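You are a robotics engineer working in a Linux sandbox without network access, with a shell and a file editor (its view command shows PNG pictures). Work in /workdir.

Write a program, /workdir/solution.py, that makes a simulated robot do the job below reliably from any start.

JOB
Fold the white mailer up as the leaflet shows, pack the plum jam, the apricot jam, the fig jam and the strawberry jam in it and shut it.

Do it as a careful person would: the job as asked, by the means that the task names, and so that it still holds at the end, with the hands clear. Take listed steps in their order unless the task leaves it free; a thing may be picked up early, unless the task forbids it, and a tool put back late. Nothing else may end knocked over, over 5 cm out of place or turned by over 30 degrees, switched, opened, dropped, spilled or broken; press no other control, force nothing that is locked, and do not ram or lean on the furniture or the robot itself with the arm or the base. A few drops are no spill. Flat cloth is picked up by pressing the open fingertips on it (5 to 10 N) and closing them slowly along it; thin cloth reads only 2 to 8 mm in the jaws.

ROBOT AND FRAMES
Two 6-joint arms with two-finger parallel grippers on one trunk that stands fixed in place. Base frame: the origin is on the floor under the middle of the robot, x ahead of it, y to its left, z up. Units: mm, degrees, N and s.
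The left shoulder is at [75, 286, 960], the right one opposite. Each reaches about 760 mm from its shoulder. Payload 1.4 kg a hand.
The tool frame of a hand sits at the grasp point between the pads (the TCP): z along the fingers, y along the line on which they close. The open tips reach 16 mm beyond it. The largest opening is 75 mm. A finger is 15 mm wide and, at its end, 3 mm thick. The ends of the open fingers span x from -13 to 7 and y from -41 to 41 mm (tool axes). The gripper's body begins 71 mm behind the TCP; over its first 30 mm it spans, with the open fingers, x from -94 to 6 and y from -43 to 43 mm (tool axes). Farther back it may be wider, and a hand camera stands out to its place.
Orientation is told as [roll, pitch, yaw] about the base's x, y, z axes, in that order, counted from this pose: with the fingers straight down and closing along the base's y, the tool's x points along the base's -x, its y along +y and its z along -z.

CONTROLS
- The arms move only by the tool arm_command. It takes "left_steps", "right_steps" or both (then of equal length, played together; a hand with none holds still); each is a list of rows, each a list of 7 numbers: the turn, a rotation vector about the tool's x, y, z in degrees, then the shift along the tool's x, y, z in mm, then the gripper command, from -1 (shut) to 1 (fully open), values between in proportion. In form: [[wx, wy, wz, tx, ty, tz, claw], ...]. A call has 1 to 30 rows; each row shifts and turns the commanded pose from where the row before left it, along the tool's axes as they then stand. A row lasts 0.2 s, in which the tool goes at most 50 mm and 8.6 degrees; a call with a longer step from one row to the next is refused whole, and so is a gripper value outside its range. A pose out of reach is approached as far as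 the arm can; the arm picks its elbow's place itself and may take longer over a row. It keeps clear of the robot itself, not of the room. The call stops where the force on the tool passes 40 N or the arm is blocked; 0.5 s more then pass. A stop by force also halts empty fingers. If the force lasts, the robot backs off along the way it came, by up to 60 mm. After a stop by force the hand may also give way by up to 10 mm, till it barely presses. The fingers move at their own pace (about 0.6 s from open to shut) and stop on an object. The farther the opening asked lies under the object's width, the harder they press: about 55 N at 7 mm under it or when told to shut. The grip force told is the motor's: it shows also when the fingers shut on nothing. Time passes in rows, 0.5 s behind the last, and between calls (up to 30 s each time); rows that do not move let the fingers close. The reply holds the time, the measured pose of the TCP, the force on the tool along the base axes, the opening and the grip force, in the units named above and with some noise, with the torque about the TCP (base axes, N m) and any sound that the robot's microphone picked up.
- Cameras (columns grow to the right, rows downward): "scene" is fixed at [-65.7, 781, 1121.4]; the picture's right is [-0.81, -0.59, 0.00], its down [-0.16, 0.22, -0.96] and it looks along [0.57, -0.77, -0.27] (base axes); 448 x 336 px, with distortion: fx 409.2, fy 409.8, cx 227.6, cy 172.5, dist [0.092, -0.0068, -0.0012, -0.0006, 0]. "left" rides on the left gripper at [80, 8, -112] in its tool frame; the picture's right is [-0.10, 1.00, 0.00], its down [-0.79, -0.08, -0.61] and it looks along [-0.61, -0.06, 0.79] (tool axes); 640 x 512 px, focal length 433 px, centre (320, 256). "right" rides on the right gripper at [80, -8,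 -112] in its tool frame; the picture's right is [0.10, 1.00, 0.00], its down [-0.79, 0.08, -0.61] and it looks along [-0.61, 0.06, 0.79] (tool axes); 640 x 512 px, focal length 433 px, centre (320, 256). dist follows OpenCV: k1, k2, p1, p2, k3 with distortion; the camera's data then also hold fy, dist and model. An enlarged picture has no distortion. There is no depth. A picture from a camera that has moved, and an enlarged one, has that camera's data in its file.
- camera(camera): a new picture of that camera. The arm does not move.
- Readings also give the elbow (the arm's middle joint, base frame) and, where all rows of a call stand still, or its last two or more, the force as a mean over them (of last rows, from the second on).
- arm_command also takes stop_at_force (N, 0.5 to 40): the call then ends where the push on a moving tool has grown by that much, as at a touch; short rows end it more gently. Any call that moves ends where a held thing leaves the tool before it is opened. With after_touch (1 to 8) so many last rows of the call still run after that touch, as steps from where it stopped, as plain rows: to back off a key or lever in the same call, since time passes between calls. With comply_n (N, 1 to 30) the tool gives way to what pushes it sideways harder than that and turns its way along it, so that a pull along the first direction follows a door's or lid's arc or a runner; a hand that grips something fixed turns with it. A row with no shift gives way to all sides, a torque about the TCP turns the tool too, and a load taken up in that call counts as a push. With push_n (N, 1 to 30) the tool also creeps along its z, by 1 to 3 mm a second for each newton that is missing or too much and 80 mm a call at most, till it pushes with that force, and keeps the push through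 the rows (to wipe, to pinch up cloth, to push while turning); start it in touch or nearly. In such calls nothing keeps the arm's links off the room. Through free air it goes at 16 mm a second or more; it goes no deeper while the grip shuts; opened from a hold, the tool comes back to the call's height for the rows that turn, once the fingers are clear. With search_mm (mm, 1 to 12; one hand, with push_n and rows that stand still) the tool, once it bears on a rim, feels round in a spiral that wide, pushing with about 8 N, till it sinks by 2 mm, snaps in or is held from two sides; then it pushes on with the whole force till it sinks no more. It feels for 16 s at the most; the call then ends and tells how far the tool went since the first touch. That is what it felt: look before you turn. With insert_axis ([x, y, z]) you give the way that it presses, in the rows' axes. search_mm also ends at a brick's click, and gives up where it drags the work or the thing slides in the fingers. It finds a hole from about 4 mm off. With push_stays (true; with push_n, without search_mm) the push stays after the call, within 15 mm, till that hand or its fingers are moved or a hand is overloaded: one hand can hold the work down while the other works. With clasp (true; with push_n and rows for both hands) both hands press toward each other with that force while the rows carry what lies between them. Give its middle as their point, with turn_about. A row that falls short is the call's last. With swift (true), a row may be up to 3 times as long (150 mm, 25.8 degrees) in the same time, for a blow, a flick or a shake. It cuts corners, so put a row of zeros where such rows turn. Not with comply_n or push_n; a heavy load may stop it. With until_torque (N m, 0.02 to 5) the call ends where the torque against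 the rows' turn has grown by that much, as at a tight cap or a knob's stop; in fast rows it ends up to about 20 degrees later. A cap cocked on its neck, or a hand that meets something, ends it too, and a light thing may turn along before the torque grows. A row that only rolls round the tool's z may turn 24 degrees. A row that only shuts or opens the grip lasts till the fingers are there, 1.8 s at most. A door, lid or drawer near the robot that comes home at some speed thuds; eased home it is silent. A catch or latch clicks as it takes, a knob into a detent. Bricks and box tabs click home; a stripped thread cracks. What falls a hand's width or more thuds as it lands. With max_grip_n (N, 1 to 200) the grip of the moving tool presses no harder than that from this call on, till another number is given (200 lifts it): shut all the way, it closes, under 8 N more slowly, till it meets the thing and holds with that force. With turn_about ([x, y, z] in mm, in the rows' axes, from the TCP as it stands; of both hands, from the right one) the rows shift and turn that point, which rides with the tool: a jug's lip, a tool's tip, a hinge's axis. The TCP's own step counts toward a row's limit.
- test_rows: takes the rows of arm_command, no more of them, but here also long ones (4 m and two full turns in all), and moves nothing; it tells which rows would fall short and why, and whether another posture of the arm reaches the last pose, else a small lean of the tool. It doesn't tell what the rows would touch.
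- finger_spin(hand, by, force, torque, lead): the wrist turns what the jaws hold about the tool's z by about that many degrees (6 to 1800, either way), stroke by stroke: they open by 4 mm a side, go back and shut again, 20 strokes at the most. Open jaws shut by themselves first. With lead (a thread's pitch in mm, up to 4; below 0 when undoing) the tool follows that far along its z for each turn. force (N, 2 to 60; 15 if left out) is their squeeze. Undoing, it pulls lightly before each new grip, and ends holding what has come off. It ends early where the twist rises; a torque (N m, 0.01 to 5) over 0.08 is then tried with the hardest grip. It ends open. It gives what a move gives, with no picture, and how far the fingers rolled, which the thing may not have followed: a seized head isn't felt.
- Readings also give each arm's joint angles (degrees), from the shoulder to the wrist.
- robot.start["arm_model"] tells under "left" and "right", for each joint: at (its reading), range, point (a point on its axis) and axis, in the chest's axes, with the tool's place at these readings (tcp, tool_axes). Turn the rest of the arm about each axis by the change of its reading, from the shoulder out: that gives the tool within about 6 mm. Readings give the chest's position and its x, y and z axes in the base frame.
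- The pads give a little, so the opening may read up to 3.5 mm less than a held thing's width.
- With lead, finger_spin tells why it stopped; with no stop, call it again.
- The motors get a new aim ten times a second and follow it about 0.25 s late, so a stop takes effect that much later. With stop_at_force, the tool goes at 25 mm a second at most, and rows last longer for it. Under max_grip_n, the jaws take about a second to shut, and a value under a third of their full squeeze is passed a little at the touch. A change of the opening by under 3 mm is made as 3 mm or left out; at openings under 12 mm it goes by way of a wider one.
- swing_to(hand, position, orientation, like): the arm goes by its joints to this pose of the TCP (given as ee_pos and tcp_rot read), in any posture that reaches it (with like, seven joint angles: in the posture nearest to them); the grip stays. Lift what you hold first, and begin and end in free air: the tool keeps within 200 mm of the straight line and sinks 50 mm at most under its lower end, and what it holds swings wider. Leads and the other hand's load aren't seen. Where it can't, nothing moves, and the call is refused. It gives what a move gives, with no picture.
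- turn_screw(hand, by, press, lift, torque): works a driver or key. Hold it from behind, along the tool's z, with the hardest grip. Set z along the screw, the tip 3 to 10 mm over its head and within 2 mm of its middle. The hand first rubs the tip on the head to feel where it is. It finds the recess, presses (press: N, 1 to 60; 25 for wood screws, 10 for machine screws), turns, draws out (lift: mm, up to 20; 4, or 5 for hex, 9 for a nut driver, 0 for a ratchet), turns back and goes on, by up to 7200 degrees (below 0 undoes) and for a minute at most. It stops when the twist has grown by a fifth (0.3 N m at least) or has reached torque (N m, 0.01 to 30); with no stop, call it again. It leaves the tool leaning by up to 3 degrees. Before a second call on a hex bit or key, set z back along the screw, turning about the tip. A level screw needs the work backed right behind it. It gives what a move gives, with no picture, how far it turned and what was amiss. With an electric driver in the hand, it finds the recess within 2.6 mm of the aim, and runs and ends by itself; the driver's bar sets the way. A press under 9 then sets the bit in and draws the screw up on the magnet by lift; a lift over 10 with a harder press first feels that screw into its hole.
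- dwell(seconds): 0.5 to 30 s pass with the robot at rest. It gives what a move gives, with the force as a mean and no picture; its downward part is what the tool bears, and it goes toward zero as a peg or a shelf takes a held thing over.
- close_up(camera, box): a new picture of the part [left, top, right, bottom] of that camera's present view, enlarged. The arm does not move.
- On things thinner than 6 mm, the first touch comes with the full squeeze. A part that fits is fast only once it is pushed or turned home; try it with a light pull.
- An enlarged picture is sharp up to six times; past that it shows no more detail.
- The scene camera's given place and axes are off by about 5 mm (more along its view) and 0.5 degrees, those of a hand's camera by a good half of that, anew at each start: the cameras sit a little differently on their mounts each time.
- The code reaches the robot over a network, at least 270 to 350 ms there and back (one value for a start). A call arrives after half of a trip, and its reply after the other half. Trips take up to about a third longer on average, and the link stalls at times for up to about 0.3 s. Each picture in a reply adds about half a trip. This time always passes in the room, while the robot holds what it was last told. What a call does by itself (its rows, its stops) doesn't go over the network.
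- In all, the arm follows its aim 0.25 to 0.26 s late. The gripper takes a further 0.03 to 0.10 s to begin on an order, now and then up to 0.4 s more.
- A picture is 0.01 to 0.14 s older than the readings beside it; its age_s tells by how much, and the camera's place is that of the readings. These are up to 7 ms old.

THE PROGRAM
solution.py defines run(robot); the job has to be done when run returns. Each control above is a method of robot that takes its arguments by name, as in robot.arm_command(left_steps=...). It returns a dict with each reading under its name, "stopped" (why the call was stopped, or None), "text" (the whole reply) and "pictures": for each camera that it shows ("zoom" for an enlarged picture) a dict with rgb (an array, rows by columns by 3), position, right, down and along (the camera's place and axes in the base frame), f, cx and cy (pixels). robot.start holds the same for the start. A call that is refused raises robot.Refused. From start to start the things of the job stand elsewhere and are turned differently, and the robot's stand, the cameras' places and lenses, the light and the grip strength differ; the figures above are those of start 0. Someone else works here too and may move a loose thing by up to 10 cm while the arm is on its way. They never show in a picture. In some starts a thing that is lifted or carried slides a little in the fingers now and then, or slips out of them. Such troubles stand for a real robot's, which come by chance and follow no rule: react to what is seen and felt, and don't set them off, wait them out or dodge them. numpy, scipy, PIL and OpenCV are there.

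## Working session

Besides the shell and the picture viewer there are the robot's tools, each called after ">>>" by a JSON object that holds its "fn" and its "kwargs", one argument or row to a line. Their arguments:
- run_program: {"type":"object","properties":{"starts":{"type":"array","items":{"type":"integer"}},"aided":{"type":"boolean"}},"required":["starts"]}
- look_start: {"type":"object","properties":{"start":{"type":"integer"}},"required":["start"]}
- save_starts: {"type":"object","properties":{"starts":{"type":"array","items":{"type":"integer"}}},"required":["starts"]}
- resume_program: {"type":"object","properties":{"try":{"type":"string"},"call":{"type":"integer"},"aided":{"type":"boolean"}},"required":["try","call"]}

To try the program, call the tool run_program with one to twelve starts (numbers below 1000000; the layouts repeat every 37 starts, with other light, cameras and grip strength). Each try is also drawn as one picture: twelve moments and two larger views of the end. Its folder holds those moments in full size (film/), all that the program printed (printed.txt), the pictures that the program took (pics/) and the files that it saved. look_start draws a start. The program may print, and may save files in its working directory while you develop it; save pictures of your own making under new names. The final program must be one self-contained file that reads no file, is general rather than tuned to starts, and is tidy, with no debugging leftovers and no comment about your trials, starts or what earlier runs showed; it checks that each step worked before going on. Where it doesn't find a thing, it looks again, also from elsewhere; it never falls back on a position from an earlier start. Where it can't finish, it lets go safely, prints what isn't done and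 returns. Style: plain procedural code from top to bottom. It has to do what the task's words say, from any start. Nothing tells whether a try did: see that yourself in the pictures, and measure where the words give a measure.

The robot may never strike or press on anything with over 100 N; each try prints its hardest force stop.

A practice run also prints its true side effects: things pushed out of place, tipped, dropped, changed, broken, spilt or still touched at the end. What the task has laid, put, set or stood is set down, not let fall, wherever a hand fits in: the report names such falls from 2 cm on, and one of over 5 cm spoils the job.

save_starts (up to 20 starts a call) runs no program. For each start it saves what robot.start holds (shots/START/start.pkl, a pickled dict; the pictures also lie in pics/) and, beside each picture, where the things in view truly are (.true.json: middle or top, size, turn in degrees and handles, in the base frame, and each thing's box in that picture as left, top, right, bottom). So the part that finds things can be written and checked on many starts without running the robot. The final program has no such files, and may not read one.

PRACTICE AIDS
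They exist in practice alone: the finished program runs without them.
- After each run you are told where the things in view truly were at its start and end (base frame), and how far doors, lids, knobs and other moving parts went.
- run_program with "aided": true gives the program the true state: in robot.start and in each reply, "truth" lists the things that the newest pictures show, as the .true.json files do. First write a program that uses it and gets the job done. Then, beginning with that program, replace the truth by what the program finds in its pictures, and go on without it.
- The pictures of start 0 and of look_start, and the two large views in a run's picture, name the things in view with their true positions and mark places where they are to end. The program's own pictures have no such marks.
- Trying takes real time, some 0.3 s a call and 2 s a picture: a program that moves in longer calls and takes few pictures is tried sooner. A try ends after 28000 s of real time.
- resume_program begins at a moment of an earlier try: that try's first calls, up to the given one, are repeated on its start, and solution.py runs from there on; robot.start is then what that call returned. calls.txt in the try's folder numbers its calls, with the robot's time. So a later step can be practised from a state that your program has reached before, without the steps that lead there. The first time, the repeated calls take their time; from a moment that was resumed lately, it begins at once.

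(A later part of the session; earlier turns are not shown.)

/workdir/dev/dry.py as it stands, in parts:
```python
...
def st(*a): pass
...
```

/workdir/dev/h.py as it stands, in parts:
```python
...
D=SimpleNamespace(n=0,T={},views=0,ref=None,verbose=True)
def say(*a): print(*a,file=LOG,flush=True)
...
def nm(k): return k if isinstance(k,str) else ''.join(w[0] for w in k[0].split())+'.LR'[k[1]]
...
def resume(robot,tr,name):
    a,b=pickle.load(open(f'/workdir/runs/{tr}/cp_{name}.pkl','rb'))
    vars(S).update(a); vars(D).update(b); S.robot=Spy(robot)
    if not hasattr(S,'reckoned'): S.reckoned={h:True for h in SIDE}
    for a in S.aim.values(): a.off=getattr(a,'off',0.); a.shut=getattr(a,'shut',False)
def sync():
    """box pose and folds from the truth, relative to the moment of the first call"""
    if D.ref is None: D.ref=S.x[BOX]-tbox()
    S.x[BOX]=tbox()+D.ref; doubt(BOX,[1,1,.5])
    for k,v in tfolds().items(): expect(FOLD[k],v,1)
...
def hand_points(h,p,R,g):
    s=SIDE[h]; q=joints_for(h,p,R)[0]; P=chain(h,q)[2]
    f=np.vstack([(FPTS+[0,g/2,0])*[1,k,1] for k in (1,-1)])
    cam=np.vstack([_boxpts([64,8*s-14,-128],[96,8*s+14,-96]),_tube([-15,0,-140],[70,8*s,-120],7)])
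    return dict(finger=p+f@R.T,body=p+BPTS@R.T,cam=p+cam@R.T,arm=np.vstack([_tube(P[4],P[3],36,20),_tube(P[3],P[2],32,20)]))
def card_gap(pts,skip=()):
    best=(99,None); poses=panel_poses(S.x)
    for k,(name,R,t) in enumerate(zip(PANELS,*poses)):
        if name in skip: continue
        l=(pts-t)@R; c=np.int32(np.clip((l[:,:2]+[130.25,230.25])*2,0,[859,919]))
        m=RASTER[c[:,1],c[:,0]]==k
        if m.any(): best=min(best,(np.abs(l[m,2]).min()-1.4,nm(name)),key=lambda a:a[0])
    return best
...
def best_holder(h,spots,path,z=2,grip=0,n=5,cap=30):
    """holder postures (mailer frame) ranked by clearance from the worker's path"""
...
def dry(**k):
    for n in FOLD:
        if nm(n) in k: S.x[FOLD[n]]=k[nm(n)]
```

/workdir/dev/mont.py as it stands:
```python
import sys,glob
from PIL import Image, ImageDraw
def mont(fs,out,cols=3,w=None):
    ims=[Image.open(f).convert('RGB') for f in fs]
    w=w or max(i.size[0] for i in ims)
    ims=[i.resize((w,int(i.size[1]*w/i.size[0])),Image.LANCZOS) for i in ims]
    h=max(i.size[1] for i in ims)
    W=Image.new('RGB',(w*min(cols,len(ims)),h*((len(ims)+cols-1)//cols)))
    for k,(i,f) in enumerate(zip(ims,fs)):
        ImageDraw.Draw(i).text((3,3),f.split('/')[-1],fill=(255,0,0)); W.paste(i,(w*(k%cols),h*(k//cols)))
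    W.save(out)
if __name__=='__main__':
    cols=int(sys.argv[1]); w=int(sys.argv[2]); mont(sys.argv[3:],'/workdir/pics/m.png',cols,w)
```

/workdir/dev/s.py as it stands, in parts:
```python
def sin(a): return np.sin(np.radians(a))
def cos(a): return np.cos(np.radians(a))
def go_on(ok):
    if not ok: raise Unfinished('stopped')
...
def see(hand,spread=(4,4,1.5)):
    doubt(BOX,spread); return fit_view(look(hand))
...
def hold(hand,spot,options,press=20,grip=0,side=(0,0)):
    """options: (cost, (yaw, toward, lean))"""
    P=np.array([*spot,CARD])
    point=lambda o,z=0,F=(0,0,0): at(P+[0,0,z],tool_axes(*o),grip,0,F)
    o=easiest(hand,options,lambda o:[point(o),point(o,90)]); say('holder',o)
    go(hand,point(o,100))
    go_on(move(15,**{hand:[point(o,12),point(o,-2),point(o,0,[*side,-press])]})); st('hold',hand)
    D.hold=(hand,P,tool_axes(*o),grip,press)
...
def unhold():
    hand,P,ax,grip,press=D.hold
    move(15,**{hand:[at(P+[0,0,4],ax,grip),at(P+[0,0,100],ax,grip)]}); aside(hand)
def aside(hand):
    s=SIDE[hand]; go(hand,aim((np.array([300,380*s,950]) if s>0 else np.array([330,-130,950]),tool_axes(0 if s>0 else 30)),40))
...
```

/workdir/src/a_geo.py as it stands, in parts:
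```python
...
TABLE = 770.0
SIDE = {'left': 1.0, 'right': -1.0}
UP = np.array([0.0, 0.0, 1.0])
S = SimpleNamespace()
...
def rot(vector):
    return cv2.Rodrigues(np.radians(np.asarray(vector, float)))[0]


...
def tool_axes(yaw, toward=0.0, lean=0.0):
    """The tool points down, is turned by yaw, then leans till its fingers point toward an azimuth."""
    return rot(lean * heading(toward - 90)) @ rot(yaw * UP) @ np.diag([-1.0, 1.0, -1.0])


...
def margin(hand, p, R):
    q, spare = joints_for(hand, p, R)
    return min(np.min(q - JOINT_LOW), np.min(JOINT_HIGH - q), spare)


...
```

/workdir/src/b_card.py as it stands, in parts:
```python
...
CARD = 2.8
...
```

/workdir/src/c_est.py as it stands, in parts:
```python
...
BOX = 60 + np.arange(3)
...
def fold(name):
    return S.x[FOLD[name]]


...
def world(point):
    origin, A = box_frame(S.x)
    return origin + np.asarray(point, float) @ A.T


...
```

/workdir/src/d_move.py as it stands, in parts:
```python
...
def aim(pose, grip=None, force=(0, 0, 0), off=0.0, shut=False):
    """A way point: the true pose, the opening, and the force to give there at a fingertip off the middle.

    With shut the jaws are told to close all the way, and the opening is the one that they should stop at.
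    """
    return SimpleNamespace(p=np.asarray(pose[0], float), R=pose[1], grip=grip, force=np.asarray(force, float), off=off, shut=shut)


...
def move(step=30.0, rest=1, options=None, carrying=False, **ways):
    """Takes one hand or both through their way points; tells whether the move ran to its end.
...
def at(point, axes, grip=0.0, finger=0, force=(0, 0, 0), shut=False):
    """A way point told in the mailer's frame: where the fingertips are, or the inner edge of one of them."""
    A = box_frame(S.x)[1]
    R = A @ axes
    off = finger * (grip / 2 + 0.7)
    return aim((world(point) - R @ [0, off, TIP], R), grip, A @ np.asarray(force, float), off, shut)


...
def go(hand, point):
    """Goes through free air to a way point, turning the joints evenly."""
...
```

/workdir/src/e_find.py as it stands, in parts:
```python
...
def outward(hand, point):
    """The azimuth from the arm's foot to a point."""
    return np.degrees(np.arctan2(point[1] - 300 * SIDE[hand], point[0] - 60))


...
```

```bash
cd /workdir && cat dev/h.py dev/s.py dev/e8.py dev/e7.py dev/last.sh dev/dry.py dev/mk.sh
```

```text
# ---- dev harness
import pickle, time
np.set_printoptions(precision=1,suppress=True,linewidth=220)
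LOG=open('log.txt','w')
D=SimpleNamespace(n=0,T={},views=0,ref=None,verbose=True)
def say(*a): print(*a,file=LOG,flush=True)
SHORT={'front wall':'front','back wall':'back','lid':'lid','tuck flap':'tuck'}
for _n,_s in (('left',1),('right',-1)):
    for _a,_b in (('outer wall','outer'),('wall top','top'),('inner wall','inner'),('front ear','front ear'),('back ear','back ear'),('lid wing','wing')): SHORT[f'{_n} {_a}']=(_b,_s)
def nm(k): return k if isinstance(k,str) else ''.join(w[0] for w in k[0].split())+'.LR'[k[1]]
def tfolds(): return {SHORT[n[13:]]:t['now'] for n,t in D.T.items() if 'now' in t and n[13:] in SHORT}
def tbox():
    m=D.T.get('white mailer')
    return None if m is None else np.array([*m['centre'][:2],m['yaw']+90])
def tstate():
    m=D.T.get('white mailer')
    if m is None: return ''
    return ' '.join(f'{nm(k)}={v:.0f}'+('' if 'white mailer '+[a for a,b in SHORT.items() if b==k][0] in D.fresh else '?') for k,v in tfolds().items() if abs(v)>1.5)+f" B{tbox()}"+(f" tilt{m['tilt']} z{m['centre'][2]}" if m['tilt'] else '')
def local(p):
    o,A=box_frame(S.x); return (p-o)@A
class Spy:
    def __init__(s,r): s.r=r; s.Refused=getattr(r,'Refused',Exception); s.start=r.start; s.eat(r.start)
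    def eat(s,r):
        if 'truth' in r: D.fresh={t['name'] for t in r['truth']}
        for t in r.get('truth',[]): D.T[t['name']]=t
    def __getattr__(s,k):
        def f(**a):
            r=getattr(s.r,k)(**a); D.n+=1; s.eat(r)
            for l in r['text'].split('\n'):
                if k=='arm_command' and l.strip() and not l.startswith(('left_','right_','chest','clock')) and 'joints allow' not in l and 'stops so far' not in l: say('   !!',D.n,l[:90],*([r['left_contact_force'],r['right_contact_force']] if 'limit' in l else []))
            return r
        return f
def st(tag='',*hands):
    o=[]
    for h in hands:
        p,R=true_pose(h); a=S.aim[h]; A=box_frame(S.x)[1]
        o+=[h[0],local(p+TIP*R[:,2]),'e',(p+TIP*R[:,2]-a.p-TIP*a.R[:,2])@A,'F',np.array(S.reading[h+'_contact_force'])@A,'g',gap(h),round(S.reading[h+'_finger_force'])]
    say(D.n,tag,*o,tstate())
def snap(size=110,at=(0,0,50)):
    print('snap',file=open('snaps.txt','a'))
    p=S.robot.start['pictures']['scene'] if 'scene' in S.robot.start.get('pictures',{}) else D.scene
    D.scene={k:v for k,v in p.items() if k!='rgb'}
    d=world(at)-p['position']; u=p['cx']+p['f']*(d@p['right'])/(d@p['along']); v=p['cy']+p['f']*(d@p['down'])/(d@p['along'])
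    h=size*p['f']/(d@p['along'])
    S.robot.close_up(camera='scene',box=[int(max(0,u-h*4/3)),int(max(0,v-h)),int(min(448,u+h*4/3)),int(min(336,v+h))])
def checkpoint(name):
    pickle.dump(({k:v for k,v in vars(S).items() if k!='robot'},vars(D)),open(f'cp_{name}.pkl','wb')); say('== checkpoint',name,'call',D.n)
def resume(robot,tr,name):
    a,b=pickle.load(open(f'/workdir/runs/{tr}/cp_{name}.pkl','rb'))
    vars(S).update(a); vars(D).update(b); S.robot=Spy(robot)
    if not hasattr(S,'reckoned'): S.reckoned={h:True for h in SIDE}
    for a in S.aim.values(): a.off=getattr(a,'off',0.); a.shut=getattr(a,'shut',False)
def sync():
    """box pose and folds from the truth, relative to the moment of the first call"""
    if D.ref is None: D.ref=S.x[BOX]-tbox()
    S.x[BOX]=tbox()+D.ref; doubt(BOX,[1,1,.5])
    for k,v in tfolds().items(): expect(FOLD[k],v,1)
_look=look
def look(hand):
    v=_look(hand); D.views+=1
    pickle.dump((dict(vars(v),bright=None,warm=None,clear=None),S.x,S.P,tbox(),tfolds(),D.T),open(f'v{D.n:03d}.pkl','wb'))
    return v
_fit_view=fit_view
def fit_view(view,*a,**k):
    p0=true_pose(view.hand)[0]; b0=S.x[BOX].copy(); l0=local(p0)
    r=_fit_view(view,*a,**k)
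    if r>.25 and D.ref is not None: D.ref=S.x[BOX]-tbox()
    if D.verbose: say(D.n,'fit',view.hand[0],round(r,2),'hand in box moved',local(true_pose(view.hand)[0])-l0,'box',S.x[BOX],'true',tbox())
    return r
from scipy.spatial import cKDTree
def _boxpts(lo,hi,d=9):
    g=np.stack(np.meshgrid(*[np.linspace(a,b,int((b-a)/d)+2) for a,b in zip(lo,hi)],indexing='ij'),-1).reshape(-1,3)
    return g[np.any((g==lo)|(g==hi),1)]
def _tube(a,b,r,d=12):
    a,b=np.array(a,float),np.array(b,float); L=np.linalg.norm(b-a); e=(b-a)/L; n=np.cross(e,[.3,.5,.8]); n/=np.linalg.norm(n); m=np.cross(e,n)
    return np.array([a+e*t+r*(n*np.cos(f)+m*np.sin(f)) for t in np.linspace(0,L,int(L/d)+2) for f in np.arange(0,6.28,d/r)])
_zs=np.arange(16,-67,-4.)
_back=np.interp(_zs,[-66,-51,-37,-11,16],[-85,-58,-42,-23,-4]); _th=np.interp(_zs,[-66,-51,-37,-11,16],[24,23.5,17,6.3,2.5])
FPTS=np.array([(x,y,z) for z,b,t in zip(_zs,_back,_th) for x in np.linspace(b,6,int((6-b)/7)+2) for y in (0,t)])
BPTS=np.vstack([_boxpts([-94,-43,-95],[6,43,-66]),_boxpts([-70,-60,-92],[-15,60,-72]),_tube([-44,0,-95],[-44,0,-200],30)])
def hand_points(h,p,R,g):
    s=SIDE[h]; q=joints_for(h,p,R)[0]; P=chain(h,q)[2]
    f=np.vstack([(FPTS+[0,g/2,0])*[1,k,1] for k in (1,-1)])
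    cam=np.vstack([_boxpts([64,8*s-14,-128],[96,8*s+14,-96]),_tube([-15,0,-140],[70,8*s,-120],7)])
    return dict(finger=p+f@R.T,body=p+BPTS@R.T,cam=p+cam@R.T,arm=np.vstack([_tube(P[4],P[3],36,20),_tube(P[3],P[2],32,20)]))
def card_gap(pts,skip=()):
    best=(99,None); poses=panel_poses(S.x)
    for k,(name,R,t) in enumerate(zip(PANELS,*poses)):
        if name in skip: continue
        l=(pts-t)@R; c=np.int32(np.clip((l[:,:2]+[130.25,230.25])*2,0,[859,919]))
        m=RASTER[c[:,1],c[:,0]]==k
        if m.any(): best=min(best,(np.abs(l[m,2]).min()-1.4,nm(name)),key=lambda a:a[0])
    return best
def clearances(aims):
    H={h:hand_points(h,a.p,a.R,a.grip) for h,a in aims.items()}; out={}
    A={h:np.vstack(list(v.values())) for h,v in H.items()}
    out['hands']=cKDTree(A['left']).query(A['right'],distance_upper_bound=99)[0].min()
    for h,v in H.items():
        for part in ('body','cam','arm'):
            d,n=card_gap(v[part]); out[f'{h[0]} {part}-{n}']=d
            out[f'{h[0]} {part}-table']=v[part][:,2].min()-TABLE
        P=np.vstack([v['finger'],v['body'],v['cam']])
        out[f'{h[0]} stand']=np.maximum(P[:,0]-130,P[:,2]-900).min()
    return out
_move=move
def move(step=30.0,rest=1,options=None,carrying=False,**ways):
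    F={h:between(h,w,step) for h,w in ways.items()}; n=max(map(len,F.values())); worst={}
    for i in range(n):
        for k,v in clearances({h:F[h][min(i,len(F[h])-1)] if h in F else S.aim[h] for h in SIDE}).items(): worst[k]=min(worst.get(k,99),v)
    bad={k:round(float(v)) for k,v in worst.items() if v<(12 if k=='hands' else 5)}
    if bad: say('   near',D.n+1,bad)
    for h,w in F.items():
        a=min(w,key=lambda a:margin(h,a.p,a.R))
        if margin(h,a.p,a.R)<3: say('   margin',h,a.p,joints_for(h,a.p,a.R))
    if worst['hands']<4: raise RuntimeError('hands')
    return _move(step,rest,options,carrying,**ways)
def best_holder(h,spots,path,z=2,grip=0,n=5,cap=30):
    """holder postures (mailer frame) ranked by clearance from the worker's path"""
    o='left' if h=='right' else 'right'
    W=cKDTree(np.vstack([np.vstack(list(hand_points(o,a.p,a.R,a.grip).values())) for a in path]))
    out=[]
    for sp in spots:
      az=outward(h,world([*sp,0]))-S.x[BOX[2]]
      for dy in range(-120,121,15):
        for dt in range(-60,61,15):
          for lean in (0,10,20,30,40,50):
            yaw,tw=round((az+dy)/5)*5,round((az+dt)/5)*5
            a=at([*sp[:2],sp[2] if len(sp)>2 else z],tool_axes(yaw,tw,lean),grip); m=margin(h,a.p,a.R)
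            if m<12 or (lean==0 and dt): continue
            v=hand_points(h,a.p,a.R,grip); rest=np.vstack([v['body'],v['cam']])
            d=W.query(np.vstack(list(v.values()))[::2],distance_upper_bound=99)[0].min()
            c=min(rest[:,2].min()-TABLE-15,card_gap(rest)[0],np.maximum(rest[:,0]-130,rest[:,2]-900).min())
            out.append((min(d,c,cap)-lean/10-abs(dt)/30,sp,yaw,tw,lean,round(d),round(c),round(m)))
    for r in sorted(out,reverse=True)[:n]: say('holder',r[1:])

def dry(**k):
    for n in FOLD:
        if nm(n) in k: S.x[FOLD[n]]=k[nm(n)]
def sin(a): return np.sin(np.radians(a))
def cos(a): return np.cos(np.radians(a))
def go_on(ok):
    if not ok: raise Unfinished('stopped')
def easiest(hand, options, path):
    """Of (cost, option) pairs the one whose way points the arm reaches best."""
    def score(pair):
        return min(min(margin(hand, p.p, p.R) for p in path(pair[1])), 14) - pair[0]
    return max(options, key=score)[1]
def rise(hand, height=90):
    a=S.aim[hand]
    move(**{hand:[aim((a.p+[0,0,max(0,TABLE+height-a.p[2])],a.R),a.grip)]})
FLAPS={('wing',1):((186,76.7),90,51.8),('wing',-1):((186,-76.7),-90,51.8),'tuck':((231,0),0,56),'front':((-57.5,-30),180,62.5),
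       ('inner',1):((0,158),90,58),('inner',-1):((0,-158),-90,58)}
def jaws(name,keys,hand='left'):
    crease,out,depth=FLAPS[name]; w=heading(out)
    def point(option,inside,t,grip,z=0,press=0,shut=False,share=1):
        flip,slant=option; c=np.array([*crease,CARD+z+4*abs(sin(slant))])
        if name=='tuck': c[1]=-30*flip
        a=at(c-inside*w,rot(t*heading(out-90))@rot(slant*w)@tool_axes(out+90*flip),grip,flip,[0,0,-press],shut); a.off*=share
        return a
    option=easiest(hand,[(abs(sl)/6,(f,sl)) for f in (1,-1) for sl in range(-35,36,5)],lambda o:[point(o,*k) for k in keys])
    say(nm(name),'option',option)
    return lambda *a,**k: point(option,*a,**k)
def see(hand,spread=(4,4,1.5)):
    doubt(BOX,spread); return fit_view(look(hand))
def lift_flat(name,tilt,hand='left'):
    R=FLAPS[name][2]; J=jaws(name,[(7,-6,75),(7,-6,75,70),(7,tilt,R),(7,tilt,75,8)],hand); g0=R+5
    for n,(bias,press) in enumerate(((-2.6,16),(-4,16),(-1.5,16),(-5,18),(-3,22))):
        go(hand,J(65-R,-6,75,70)); see(hand); a=0; s=7
        ok=move(12,0,dict(max_grip_n=9),**{hand:[J(65-R,-6,75,20),J(65-R,-6,75,5),J(65-R,-6,75,3.5,4,share=-1),J(s,-6,g0,3,4,share=-1),J(s,-6,g0,3,4,share=-1),
            J(s,bias,g0,-1,press,share=.4),J(s,bias,g0,-1,press,share=.4)]}); st('down',hand)
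        g=gap(hand)
        Q=lambda a,f=press: J(s,bias+a,np.hypot(g-R+1+(R-1)*cos(a),(R-1)*sin(a)),0,f,True)
        ok=ok and move(10,**{hand:[Q(a) for a in (0,0,.7,1.5,2.2,3,4,6,9,14)]}); say('  try',bias,press,g,gap(hand)); st('13',hand)
        ok=ok and gap(hand)>R-5 and S.reading[hand+'_finger_force']>3; a=13
        if ok:
            s+=gap(hand)-g; g=gap(hand)
            ok=move(10,2,dict(max_grip_n=12),**{hand:[Q(a,20) for a in np.linspace(16,tilt-bias,8)]}); st('top',hand); a=tilt-bias
            ok=ok and gap(hand)>Q(a).grip-10
        g=gap(hand)
        move(10,1,dict(max_grip_n=200),**{hand:[J(s,bias+a,g,3),J(s,bias+a,min(g+14,75),4),J(s,bias+a,75,8),J(s-4,a/2,75,30),J(s-4,0,75,50)]}); sync(); st('off')
        if ok: return
    raise Unfinished('no lift')
def fold_over(name,tilt,hand='left',press=26):
    R=FLAPS[name][2]; a0=fold(name)
    s=69-R*cos(a0); h=R*sin(a0); J=jaws(name,[(s,-1,75),(s,-1,75,h+40),(s,tilt,50),(s,tilt,8)])
    go(hand,J(s,-1,75,h+40)); see(hand)
    path=[]
    for a in np.arange(a0+2,170,4):
        d=np.array([s+R*cos(a),R*sin(a)]); g=np.sqrt(d@d-h*h); t=np.degrees(np.arctan2(d[1],d[0])-np.arctan2(h,g))
        if t>tilt: break
        path.append(J(s,t,g-4,0,20))
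    go_on(move(12,0,dict(max_grip_n=10),**{hand:[J(s,-1,75,15),J(s,-1,75,-2),J(s,1,75,0,18),J(s,1,66,0,18),J(s,1,66,0,18)]+path})); st(f'tilted {a:.0f} {g:.0f}',hand)
    go_on(move(10,3,dict(max_grip_n=200),**{hand:[J(s,tilt,g,0,press) for g in np.linspace(g-6,7,12)]})); st('closed',hand)
    go_on(move(10,1,**{hand:[J(s,tilt,30,0,10),J(s,tilt-15,60,0,4),J(s,20,75,4),J(s,0,75,70)]})); sync(); st('off')

def drag(name,target,hand='left'):
    """by a standing flap"""
    crease,out,R=FLAPS[name]; w=heading(out)
    start=S.x[BOX].copy(); delta=np.array(target)-start; delta[2]=wrapped(delta[2])
    def path(option,z=0,grip=2,shut=True):
        pts=[]
        for share in np.linspace(0,1,int(abs(delta[2])/8)+2):
            S.x[BOX]=start+delta*share
            pts.append(at([*crease,22+z],rot(option[1]*w)@tool_axes(out+90*option[0]),grip,shut=shut))
        S.x[BOX]=start
        return pts
    option=easiest(hand,[(abs(sl)/6,(f,sl)) for f in (1,-1) for sl in range(-35,36,5)],lambda o:path(o)+path(o,70)); say('drag',option)
    go(hand,path(option,70,50,False)[0]); see(hand); start=S.x[BOX].copy(); delta=np.array(target)-start; delta[2]=wrapped(delta[2])
    go_on(move(15,**{hand:[path(option,0,50,False)[0]]}))
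    go_on(move(15,5,dict(max_grip_n=30),**{hand:[path(option)[0]]})); st('grip',hand)
    go_on(move(12,2,**{hand:path(option,2)})); st('dragged',hand)
    move(15,1,dict(max_grip_n=200),**{hand:[path(option,0,2,False)[-1],path(option,0,40,False)[-1],path(option,0,40,False)[-1],path(option,70,50,False)[-1]]}); S.x[BOX]=start+delta; sync(); st('off')

def press_over(name,peak,hand='left',press=24):
    R=FLAPS[name][2]; a0=fold(name); s=min(R+6,68-R*cos(a0)); J=jaws(name,[(s,0,75),(s,0,75,R+25),(s,25,s),(s,42,32)])
    go(hand,J(s,0,75,R+25)); see(hand)
    go_on(move(12,**{hand:[J(s,0,75,15),J(s,0,75,-2),J(s,3,75,0,16)]})); st(f'down {s:.0f}',hand)
    path=[J(s,12,s+8,0,18),J(s,25,s+2,0,20)]
    for a in np.linspace(125,peak,9):
        r=np.interp(a,[125,170],[0.6*s,R-11]); d=np.array([s+r*cos(a)+2*sin(a),r*sin(a)-2*cos(a)-1.4])
        path.append(J(s,np.degrees(np.arctan2(d[1],d[0])),np.hypot(*d)-1,0,press,False,0 if a>140 else 1))
    go_on(move(10,**{hand:path[:5]})); st('half',hand)
    go_on(move(10,4,**{hand:path[5:]})); st('peak',hand)
    go_on(move(14,**{hand:[J(s,30,35,0,14),J(s,25,s,0,6),J(s,8,75,2),J(s-5,0,75,R+25)]})); sync(); st('off')
def hold(hand,spot,options,press=20,grip=0,side=(0,0)):
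    """options: (cost, (yaw, toward, lean))"""
    P=np.array([*spot,CARD])
    point=lambda o,z=0,F=(0,0,0): at(P+[0,0,z],tool_axes(*o),grip,0,F)
    o=easiest(hand,options,lambda o:[point(o),point(o,90)]); say('holder',o)
    go(hand,point(o,100))
    go_on(move(15,**{hand:[point(o,12),point(o,-2),point(o,0,[*side,-press])]})); st('hold',hand)
    D.hold=(hand,P,tool_axes(*o),grip,press)
def bear(side):
    hand,P,ax,grip,press=D.hold
    return at(P,ax,grip,0,[*side,-press])
def unhold():
    hand,P,ax,grip,press=D.hold
    move(15,**{hand:[at(P+[0,0,4],ax,grip),at(P+[0,0,100],ax,grip)]}); aside(hand)
def aside(hand):
    s=SIDE[hand]; go(hand,aim((np.array([300,380*s,950]) if s>0 else np.array([330,-130,950]),tool_axes(0 if s>0 else 30)),40))
def back_wall():
    W=('wing',1)
    def G(sl,b,e,w=45,r=28,g=2,shut=True,F=(0,0)): return on(W,{'back':b,'lid':e-b,W:w},[182,76.7+r,0],rot([0,0,sl])@tool_axes(0,-90,90),g,shut=shut,force=[F[0],0,F[1]])
    w0=fold(W)
    sl=easiest('left',[(abs(sl-10)/6,sl) for sl in range(-10,41,5)],lambda sl:[G(sl,0,0,w0,80),G(sl,0,0,w0),G(sl,0,0),G(sl,60,35),G(sl,160,32),G(sl,82,22,w0,80)]); say('slant',sl)
    go('left',G(sl,0,0,w0,100,40,False)); see('left')
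    hold('right',(-23,8),[((l-30)/4,(0,0,l)) for l in (30,34,38,42)],22,70)
    go_on(move(15,left=[G(sl,0,0,w0,28,40,False)]))
    go_on(move(10,3,left=[G(sl,0,0,w0)])); st('grip','left')
    for P in ([(0,0,0,0),(10,10,0,1),(20,20,0,1),(30,26,-1,1),(45,33,-3,1),(60,35,-5,0)],[(75,35,-7,-2),(90,33,-8,-4),(105,32,-9,-6),(120,32,-8,-8)],[(135,32,-6,-10),(148,34,-4,-12),(160,36,-2,-15)]):
        go_on(move(12,left=[G(sl,b,e,F=F) for b,e,*F in P],right=[bear((-P[-1][2],0))])); st(P[-1],'left')
    S.robot.dwell(seconds=10); st('held','left')
    move(12,left=[G(sl,b,e) for b,e in [(150,36),(135,36),(120,34),(100,26)]]+[G(sl,86,18,w0)],right=[bear((0,0))]); st('back','left')
    move(12,2,left=[G(sl,86,18,w0,28,40,False),G(sl,86,18,w0,28,40,False),G(sl,86,18,w0,95,40,False)]); dry(back=86,lid=-68,beL=-37,beR=-37); sync(); st('off','left')
    unhold()
def ear(hand,k):
    s=SIDE[hand]; wall='back' if k>0 else 'front'; name=(wall+' ear',int(s))
    u0=57.5+33*np.tan(np.radians(90-fold(wall))); a0=fold(name); back=max(52*sin(-a0),0)+14
    def point(o,du,dv,g,z=33,F=(0,0)):
        flip,yaw,roll,lean=o
        return at([k*(u0+du),s*(84.8+dv),z],tool_axes(90*s*flip+yaw,-90*s+yaw,lean)@rot(roll*UP),g,int(k*s*flip),[k*F[0],s*F[1],0])
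    options=[(abs(y)/4+abs(r)/4+abs(l-44)/3,(f,y,r,l)) for f in ((1,) if k>0 else (-1,)) for y in range(-15,16,5) for r in (-10,-5,0,5,10) for l in (40,44,48)]
    o=easiest(hand,options,lambda o:[point(o,back,75,20,70),point(o,back,32,20),point(o,-33,2,54),point(o,-9,-22,10),point(o,-30,70,54,70)]); say(nm(name),o)
    A=lambda *a: point(o,*a)
    go(hand,A(-30,80,54,100)); see(hand)
    go_on(move(15,**{hand:[A(back,80,20,70),A(back,70,20),A(back,32,20)]})); st('behind',hand)
    arc=lambda a,r,g,f: A(-r*sin(a)+3*cos(a),r*cos(a)+2*sin(a),g,33,(-f*cos(a),-f*sin(a)))
    go_on(move(10,**{hand:[A(5,32,30,33,(-3,0))]+[arc(a,33,g,3+a/40) for a,g in ((15,36),(30,42),(45,48),(60,52),(75,54),(90,54))]})); st(90,hand)
    go_on(move(8,**{hand:[arc(a,33,g,3+a/30) for a,g in ((105,53),(120,50),(133,44))]})); st(133,hand)
    go_on(move(6,3,**{hand:[A(-20,-22,27,33,(0,-5)),A(-14,-22,17,33,(0,-3)),A(-9,-22,10,33,(0,-2))]})); st('pinch',hand)
    move(10,**{hand:[A(-22,-22,36),arc(120,33,50,0),arc(90,33,54,0),arc(65,36,54,0),A(-30,60,54,50),A(-30,80,54,100)]}); dry(**{nm(name):88}); sync(); st('off')
def ears(hand):
    s=SIDE[hand]; other='right' if s>0 else 'left'
    aside(hand)
    hold(other,(-16,-22*s),[((l-26)/4,(0,0,l)) for l in (26,30,34,38,42)],22,70)
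    ear(hand,-1); ear(hand,1); aside(hand); unhold()
def run(robot):
    resume(robot,'043_start35','c'); sync()
    try:
        ears('left'); snap(130); checkpoint('earsL'); ears('right'); snap(130); checkpoint('ears')
    except Unfinished as e: say('UNFINISHED',e)
def run(robot):
    begin(Spy(robot))
    v=make_view('left',robot.start['pictures']['left'])
    fit_view(v,(20,10,6,4),search_mailer([v],240,180)[0])
    park('right'); calibrate('left'); park('left'); calibrate('right')
    for h in SIDE: say(h,np.round(S.x[ARM[h]],2).tolist())
    snap(200); checkpoint('cal')
#!/bin/bash
# last.sh [cols w hide-regex]: log of the newest run, montage of its own close-ups
cd /workdir; R=$(ls -dt runs/* | head -1); echo $R; sed -E "s/ (${3:-none})=-?[0-9]+\??//g; s/hand in box moved//" $R/log.txt | cut -c1-200; tail -3 $R/printed.txt | cut -c1-200
N=$(grep -c '^snap' $R/snaps.txt 2>/dev/null); [ "${N:-0}" -gt 0 ] && python3 dev/mont.py ${1:-4} ${2:-400} $(ls $R/pics/*zoom*.png | tail -$N)
"""dry run of a script against a fake robot that goes where it is told"""
import sys,os,numpy as np
src=open('/workdir/solution.py').read(); os.chdir('/tmp'); exec(src)
LOG=sys.stdout
class Fake:
    start={}
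    def reply(s):
        r=dict(S.reading,stopped=None,text='')
        r.pop('truth',None)
        for h in SIDE:
            a=S.aim[h]; q=joints_for(h,a.p,a.R)[0]; p,R=chain(h,q-joint_error(S.x,h,gravity(h,q),S.way[h]))[:2]
            from scipy.spatial.transform import Rotation as Ro
            r[h+'_ee_pos']=p; r[h+'_tcp_rot']=Ro.from_matrix(R@tool_axes(0)).as_euler('xyz',degrees=True); r[h+'_finger_gap']=a.grip; r[h+'_finger_force']=8; r[h+'_ft_torque']=[0,0,0]
        return r
    def arm_command(s,**k): return s.reply()
    dwell=swing_to=arm_command
def look(h): return None
def fit_view(*a,**k): return 1
def snap(*a,**k): pass
def st(*a): pass
def checkpoint(n): print('==',n)
def sync(): pass
D.dry=True
import json
DRY=json.loads(os.environ.get('DRY','{}'))
run(Fake())
print('dry ok')
#!/bin/bash
cd /workdir; cat src/[a-y]_*.py dev/h.py "$@" > solution.py; python3 -m py_compile solution.py
```

```bash
cd /workdir && ls runs | tail -5 && cat runs/044_start35/log.txt | cut -c1-260; cat runs/044_start35/calls.txt | tail -15; ls runs/044_start35 runs/044_start35/film; tail -5 runs/044_start35/printed.txt
```

```text
040_start35
041_start35
042_start35
043_start35
044_start35
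holder (0, 0, 30)
190 hold r [-23.8 -27.   -5.3] e [-7.8 -5.  -8.1] F [-1.3 -2.3 23.3] g 69.7 0 front=83 feR=-6 iR=21? feL=-6 back=84 beR=-41 beL=-40 iL=21? wL=86? lid=-73 wR=92? tuck=102? B[392. 160.   4.]
feL (-1, 15, 0, 44)
192 fit l 0.35 hand in box moved [4.6 6.4 1.4] box [396.4 167.1   6.4] true [392. 160.   4.]
193 behind l [-94.2 114.   27.3] e [-2.6 -0.  -5.7] F [1.3 1.7 0.1] g 20.2 0 front=83 feR=-6 iR=21? feL=-6 back=84 beR=-41 beL=-40? iL=21 wL=86? lid=-73? wR=92? tuck=102? B[392. 160.   4.]
194 90 l [-55.7  74.9  33.7] e [-0.3 -4.8  0.7] F [0.4 1.7 0.4] g 54.6 1 front=79 feR=-6 iR=21? feL=106 back=84 beR=-41 beL=-40 iL=21 wL=86? lid=-73? wR=92? tuck=102? B[392. 160.   4.]
   !! 195 left hand out of reach, approached as far as the arm can: row 3 (row 3: the arm would meet
UNFINISHED stopped
181 574.1 s arm_command
182 574.5 s camera
183 577.0 s arm_command
184 580.6 s arm_command
185 582.7 s arm_command
186 585.7 s arm_command
187 586.3 s close_up
188 592.3 s arm_command
189 596.2 s arm_command
190 600.4 s arm_command
191 605.1 s arm_command
192 605.5 s camera
193 608.9 s arm_command
194 611.7 s arm_command
195 613.2 s arm_command
runs/044_start35:
calls.txt
film
film.png
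log.txt
pics
printed.txt
solution.py
v192.pkl

runs/044_start35/film:
00_406s.png
01_433s.png
02_433s.png
03_461s.png
04_485s.png
05_517s.png
06_517s.png
07_550s.png
08_581s.png
09_612s.png
10_612s.png
11_613s.png
```

View /workdir/runs/044_start35/film.png

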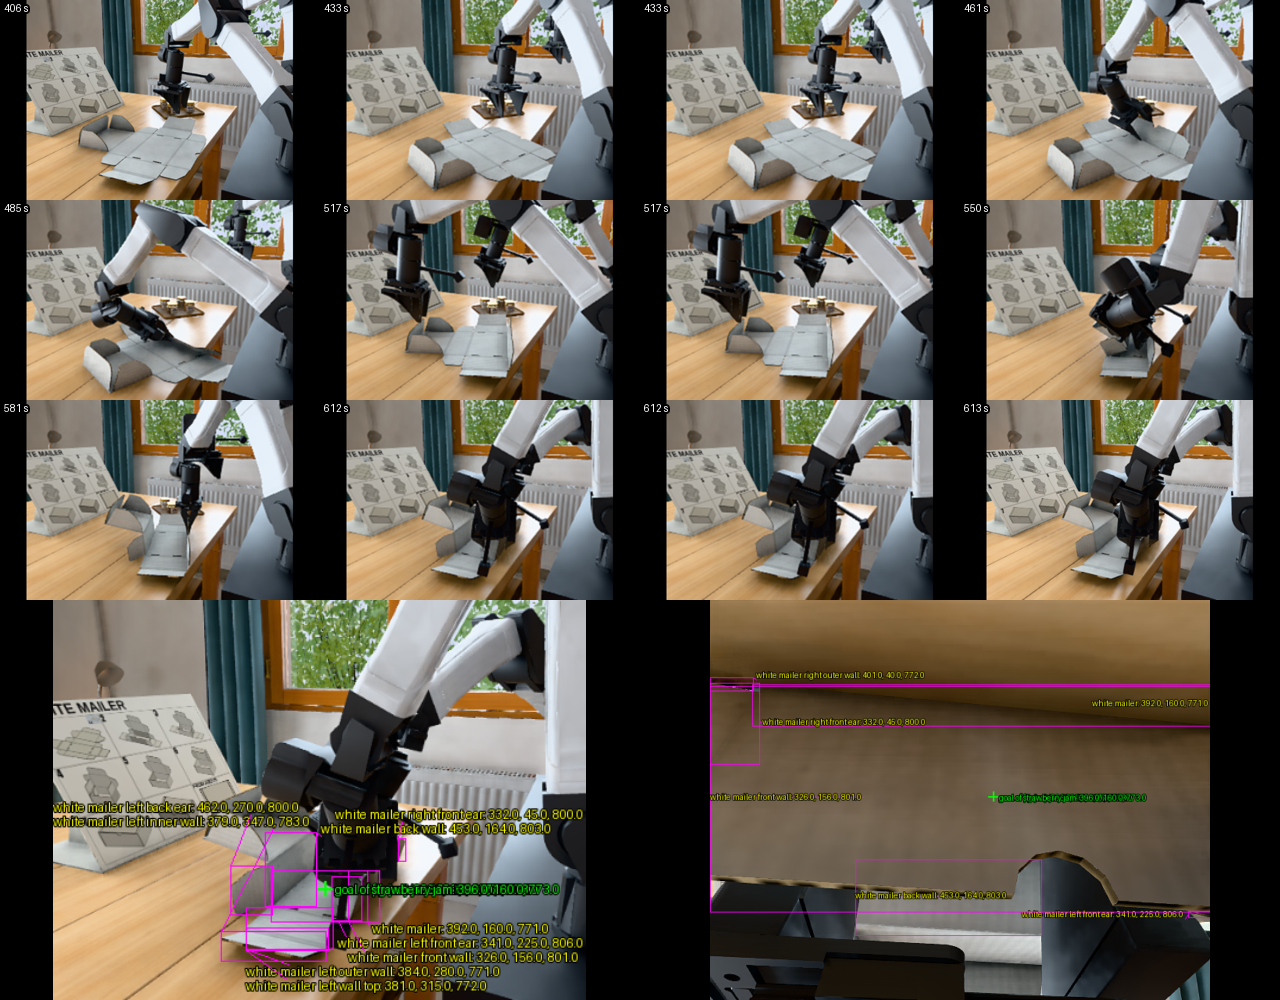

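```bash
cd /workdir && sed -i 's/l\[:90\]/l[:260]/' dev/h.py && sed -i 's/cut -c1-200; tail/cut -c1-280; tail/' dev/last.sh && cat > dev/e9.py <<'EOF'
def run(robot):
    resume(robot,'043_start35','c'); sync()
    for hand in ('left','right'):
        s=SIDE[hand]; other='right' if s>0 else 'left'
        path=[]
        for k in (-1,1):
            flip=k; u0=57.5+4
            for du,dv,g,z in ((20,32,20,33),(-33,2,54,33),(-26,-22,44,33),(-9,-22,10,33),(-30,80,54,100)):
                path.append(at([k*(u0+du),s*(84.8+dv),z],tool_axes(90*s*flip,-90*s,44),g,int(k*s*flip)))
        say(hand,[round(margin(hand,a.p,a.R)) for a in path])
        best_holder(other,[(-8,-60*s),(-16,-40*s),(-16,-22*s),(-8,-75*s)],path,grip=0,n=8,cap=60)
EOF
dev/mk.sh dev/s.py dev/e9.py && time python3 dev/dry.py
```

```text
left [8, 19, 26, 26, -2, 28, 39, 43, 43, 13]Traceback (most recent call last):
  File "/workdir/dev/dry.py", line 26, in <module>
    run(Fake())
    ~~~^^^^^^^^
  File "<string>", line 957, in run
  File "<string>", line 803, in best_holder
OverflowError: cannot convert float infinity to integer

real	0m1.005s
user	0m0.913s
sys	0m0.083s
```

```bash
cd /workdir && sed -i 's/d=W.query(np.vstack(list(v.values()))\[::2\],distance_upper_bound=99)\[0\].min()/d=min(99,W.query(np.vstack(list(v.values()))[::2],distance_upper_bound=99)[0].min())/' dev/h.py && dev/mk.sh dev/s.py dev/e9.py && time python3 dev/dry.py
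```

```text
left [8, 19, 26, 26, -2, 28, 39, 43, 43, 13]
holder ((-8, -75.0), 150, 60, 10, 69, 60, 19)
holder ((-8, -75.0), 90, 60, 10, 60, 63, 30)
holder ((-8, -60.0), 155, 65, 10, 60, 60, 15)
holder ((-8, -75.0), 150, 75, 10, 69, 60, 19)
holder ((-8, -75.0), 90, 75, 10, 61, 65, 26)
holder ((-8, -60.0), 155, 80, 10, 60, 60, 14)
holder ((-8, -75.0), 135, 60, 10, 59, 60, 34)
holder ((-8, -75.0), 90, 90, 10, 61, 67, 20)
right [53, 57, 58, 58, 52, 0, -6, -9, -9, 5]
holder ((-8, 75.0), 45, 0, 10, 64, 62, 50)
holder ((-8, 75.0), -90, -60, 10, 60, 63, 46)
holder ((-8, 75.0), -15, -15, 20, 71, 59, 43)
holder ((-8, 75.0), -90, -75, 10, 61, 65, 44)
holder ((-8, 75.0), 0, 0, 20, 78, 59, 43)
holder ((-8, 60.0), 0, 0, 20, 66, 59, 45)
holder ((-8, 75.0), 0, -15, 20, 86, 58, 43)
holder ((-8, 60.0), 0, -15, 20, 72, 58, 44)
dry ok
real	0m23.455s
user	0m23.605s
sys	0m0.036s
```

```bash
cd /workdir && python3 - <<'EOF'
import re
s=open('dev/s.py').read()
old=s[s.index('def easiest'):s.index('def rise')]
new='''def room(hand,a,others=None):
    v=hand_points(hand,a.p,a.R,a.grip); rest=np.vstack([v['body'],v['cam'],v['arm']]); P=np.vstack([v['finger'],v['body'],v['cam']])
    r=min(card_gap(rest)[0],rest[:,2].min()-TABLE-5,np.maximum(P[:,0]-130,P[:,2]-900).min())
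    if others is not None: r=min(r,others.query(np.vstack([P,v['arm']]),distance_upper_bound=99)[0].min()-25)
    return r
def tree(hand,path): return cKDTree(np.vstack([np.vstack(list(hand_points(hand,a.p,a.R,a.grip).values())) for a in path]))
def easiest(hand, options, path, others=None):
    """Of (cost, option) pairs the one whose way points the arm reaches best."""
    ranked=sorted(((min(min(margin(hand, p.p, p.R) for p in path(o)), 14) - c,k) for k,(c,o) in enumerate(options)),reverse=True)
    best=(-1e9,)
    for sc,k in ranked:
        if sc<=best[0]: break
        r=min(room(hand,a,others) for a in path(options[k][1]))
        best=max(best,(sc+min(r-10,0),k,r))
    o=options[best[1]][1]
    say('   easiest',o,'margin',round(min(margin(hand, p.p, p.R) for p in path(o))),'room',round(best[2]))
    return o
'''
s=s.replace(old,new)
old=s[s.index('def hold('):s.index('def bear')]
new='''def hold(hand,spots,avoid,press=20,grip=0,side=(0,0),options=None):
    """options: (cost, (spot, yaw, toward, lean))"""
    point=lambda o,z=0,F=(0,0,0): at([*o[0],CARD+z],tool_axes(*o[1:]),grip,0,F)
    az=outward(hand,world([*spots[0],0]))-S.x[BOX[2]]
    options=options or [(l/5+abs(dy)/30+abs(dt)/30+k*2,(sp,round(az+dy),round(az+dt),l)) for k,sp in enumerate(spots) for dy in range(-90,91,30) for dt in range(-60,61,20) for l in (10,20,30,40)]
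    o=easiest(hand,options,lambda o:[point(o),point(o,90)],tree('left' if hand=='right' else 'right',avoid))
    go(hand,point(o,100))
    go_on(move(15,**{hand:[point(o,12),point(o,-2),point(o,0,[*side,-press])]})); st('hold',hand)
    D.hold=(hand,np.array([*o[0],CARD]),tool_axes(*o[1:]),grip,press)
'''
s=s.replace(old,new)
s=s.replace("hold('right',(-23,8),[((l-30)/4,(0,0,l)) for l in (30,34,38,42)],22,70)","hold('right',[(-23,8)],[S.aim['left']],22,70,options=[((l-30)/4,((-23,8),0,0,l)) for l in (30,34,38,42)])")
old=s[s.index('def ear('):]
new='''def ear_plan(hand,k):
    s=SIDE[hand]; wall='back' if k>0 else 'front'; name=(wall+' ear',int(s))
    def point(o,du,dv,g,z=33,F=(0,0)):
        flip,yaw,roll,lean=o; u0=57.5+33*np.tan(np.radians(90-fold(wall)))
        return at([k*(u0+du),s*(84.8+dv),z],tool_axes(90*s*flip+yaw,-90*s+yaw,lean)@rot(roll*UP),g,int(k*s*flip),[k*F[0],s*F[1],0])
    back=max(52*sin(-fold(name)),0)+14
    options=[(abs(y)/4+abs(r)/4+abs(l-44)/3,(f,y,r,l)) for f in (1,-1) for y in range(-15,16,5) for r in (-10,-5,0,5,10) for l in (36,40,44,48)]
    keys=lambda o:[point(o,back,70,20,50),point(o,back,32,20),point(o,-33,2,54),point(o,-26,-22,44),point(o,-9,-22,10),point(o,-30,60,54,50)]
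    o=easiest(hand,options,keys)
    return name,back,(lambda *a: point(o,*a)),keys(o)
def ear(hand,name,back,A,keys):
    go(hand,A(-30,60,54,100)); see(hand)
    go_on(move(15,**{hand:[A(back,70,20,70),A(back,70,20,45),A(back,32,20)]})); st('behind',hand)
    arc=lambda a,r,g,f: A(-r*sin(a)+3*cos(a),r*cos(a)+2*sin(a),g,33,(-f*cos(a),-f*sin(a)))
    go_on(move(10,**{hand:[A(5,32,30,33,(-3,0))]+[arc(a,33,g,3+a/40) for a,g in ((15,36),(30,42),(45,48),(60,52),(75,54),(90,54))]})); st(90,hand)
    go_on(move(8,**{hand:[arc(a,33,g,3+a/30) for a,g in ((105,53),(120,50),(133,44))]})); st(133,hand)
    go_on(move(6,3,**{hand:[A(-20,-22,27,33,(0,-5)),A(-14,-22,17,33,(0,-3)),A(-9,-22,10,33,(0,-2))]})); st('pinch',hand)
    move(10,**{hand:[A(-22,-22,36),arc(120,33,50,0),arc(90,33,54,0),arc(65,36,54,0),A(-30,60,54,50),A(-30,60,54,100)]}); dry(**{nm(name):88}); sync(); st('off')
def ears(hand):
    s=SIDE[hand]; other='right' if s>0 else 'left'
    aside(hand)
    plans=[ear_plan(hand,k) for k in (-1,1)]
    hold(other,[(-8,-70*s),(-8,-45*s)],plans[0][3]+plans[1][3],20,0)
    for p in plans: ear(hand,*p)
    aside(hand); unhold()
'''
s=s.replace(old,new)
open('dev/s.py','w').write(s)
EOF
dev/mk.sh dev/s.py dev/e8.py && time python3 dev/dry.py
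```

```text
   easiest (1, 0, 0, 44) margin 34 room 11
   easiest (1, 0, 0, 44) margin 13 room 11
   easiest ((-8, -70.0), 107, 47, 10) margin 16 room 37
   near 195 {'l body-iL': 5}
   near 201 {'l body-iL': 5}
== earsL
   easiest (-1, 0, 0, 44) margin 49 room 36
   easiest (-1, 0, 0, 44) margin 26 room 11
   easiest ((-8, 70.0), -14, -14, 10) margin 43 room 12
   near 209 {'l body-wL': 4}
== ears
dry ok
real	0m9.657s
user	0m9.620s
sys	0m0.076s
```

>>> {"fn": "resume_program", "kwargs": {
  "try": "043_start35",
  "call": 187,
  "aided": true
}}

```text
start 35: the program ran to its end; ended at 715 s after 43 calls; force stops 0; side effects: none; picture: runs/045_start35/film.png
truly, at the start (base frame, mm): white mailer middle [388.0, 149.0, 771.0], turned -86.0 degrees; plum jam middle [497.0, -108.0, 799.0], turned -120.0 degrees; white mailer inside top [392.0, 149.0, 773.0], turned -86.0 degrees; apricot jam middle [443.0, -167.0, 799.0], turned -144.0 degrees; fig jam middle [502.0, -221.0, 799.0], turned -120.0 degrees; strawberry jam middle [556.0, -162.0, 799.0], turned -144.0 degrees; white mailer front wall middle [300.0, 142.0, 771.0], turned to 0.0 degrees (shut 90.0, open 0.0); white mailer right front ear middle [309.0, 32.0, 771.0], turned to -0.0 degrees (shut 90.0, open 0.0); white mailer right inner wall middle [402.0, -40.0, 771.0], turned to 0.0 degrees (shut 90.0, open 0.0); white mailer right wall top middle [400.0, -6.0, 771.0], turned to 0.0 degrees (shut 90.0, open 0.0); white mailer right outer wall middle [397.0, 29.0, 771.0], turned to -0.0 degrees (shut 90.0, open 0.0); jam tray middle [499.0, -164.0, 776.0], turned -132.0 degrees; white mailer left front ear middle [293.0, 252.0, 771.0], turned to -0.0 degrees (shut 90.0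, open 0.0); white mailer left outer wall middle [379.0, 268.0, 771.0], turned to -0.0 degrees (shut 90.0, open 0.0); white mailer back wall middle [477.0, 155.0, 771.0], turned to -0.0 degrees (shut 90.0, open 0.0); white mailer right back ear middle [484.0, 45.0, 771.0], turned to 0.0 degrees (shut 90.0, open 0.0)
truly, at the end (base frame, mm): white mailer middle [380.0, 155.0, 771.0], turned -83.0 degrees; plum jam middle [497.0, -108.0, 799.0], turned -120.0 degrees; white mailer inside top [384.0, 155.0, 773.0], turned -83.0 degrees; apricot jam middle [443.0, -167.0, 799.0], turned -144.0 degrees; fig jam middle [502.0, -221.0, 799.0], turned -120.0 degrees; strawberry jam middle [556.0, -162.0, 799.0], turned -144.0 degrees; white mailer left inner wall middle [358.0, 341.0, 782.0], turned to 17.0 degrees (shut 90.0, open 0.0); white mailer left wall top middle [362.0, 308.0, 772.0], turned to 0.1 degrees (shut 90.0, open 0.0); white mailer left front ear middle [332.0, 238.0, 805.0], turned to 81.5 degrees (shut 90.0, open 0.0); white mailer right inner wall middle [401.0, -31.0, 783.0], turned to 20.9 degrees (shut 90.0, open 0.0); white mailer left outer wall middle [366.0, 274.0, 772.0], turned to 0.7 degrees (shut 90.0, open 0.0); white mailer left back ear middle [424.0, 271.0, 802.0], turned to 3.5 degrees (shut 90.0, open 0.0); white mailer right wall top middle [397.0, 1.0, 772.0], turned to 1.2 degrees (shut 90.0, open 0.0); white mailer left lid wing middle [482.0, 245.0, 868.0], turned to 85.9 degrees (shut 90.0, open 0.0); jam tray middle [499.0, -164.0, 776.0], turned -132.0 degrees; white mailer right front ear middle [352.0, 67.0, 805.0], turned to 93.1 degrees (shut 90.0, open 0.0)
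truly, parts that move: white mailer front wall turns from 90 (shut) to 0 (open) degrees: 0 at the start, 0 to 85.4 on the way, 80.7 at the end; white mailer right front ear turns from 90 (shut) to 0 (open) degrees: -0 at the start, -6.2 to 171.9 on the way, 93.1 at the end; white mailer right inner wall turns from 90 (shut) to 0 (open) degrees: 0 at the start, 0 to 21 on the way, 20.9 at the end; white mailer right wall top turns from 90 (shut) to 0 (open) degrees: 0 at the start, 0 to 2.3 on the way, 1.2 at the end; white mailer right outer wall turns from 90 (shut) to 0 (open) degrees: -0 at the start, -3.4 to 2.5 on the way, -0.7 at the end; white mailer left front ear turns from 90 (shut) to 0 (open) degrees: -0 at the start, -6.2 to 168.7 on the way, 81.5 at the end; white mailer left outer wall turns from 90 (shut) to 0 (open) degrees: -0 at the start, -7 to 1 on the way, 0.7 at the end; white mailer back wall turns from 90 (shut) to 0 (open) degrees: -0 at the start, -0 to 112 on the way, 86.9 at the end
```

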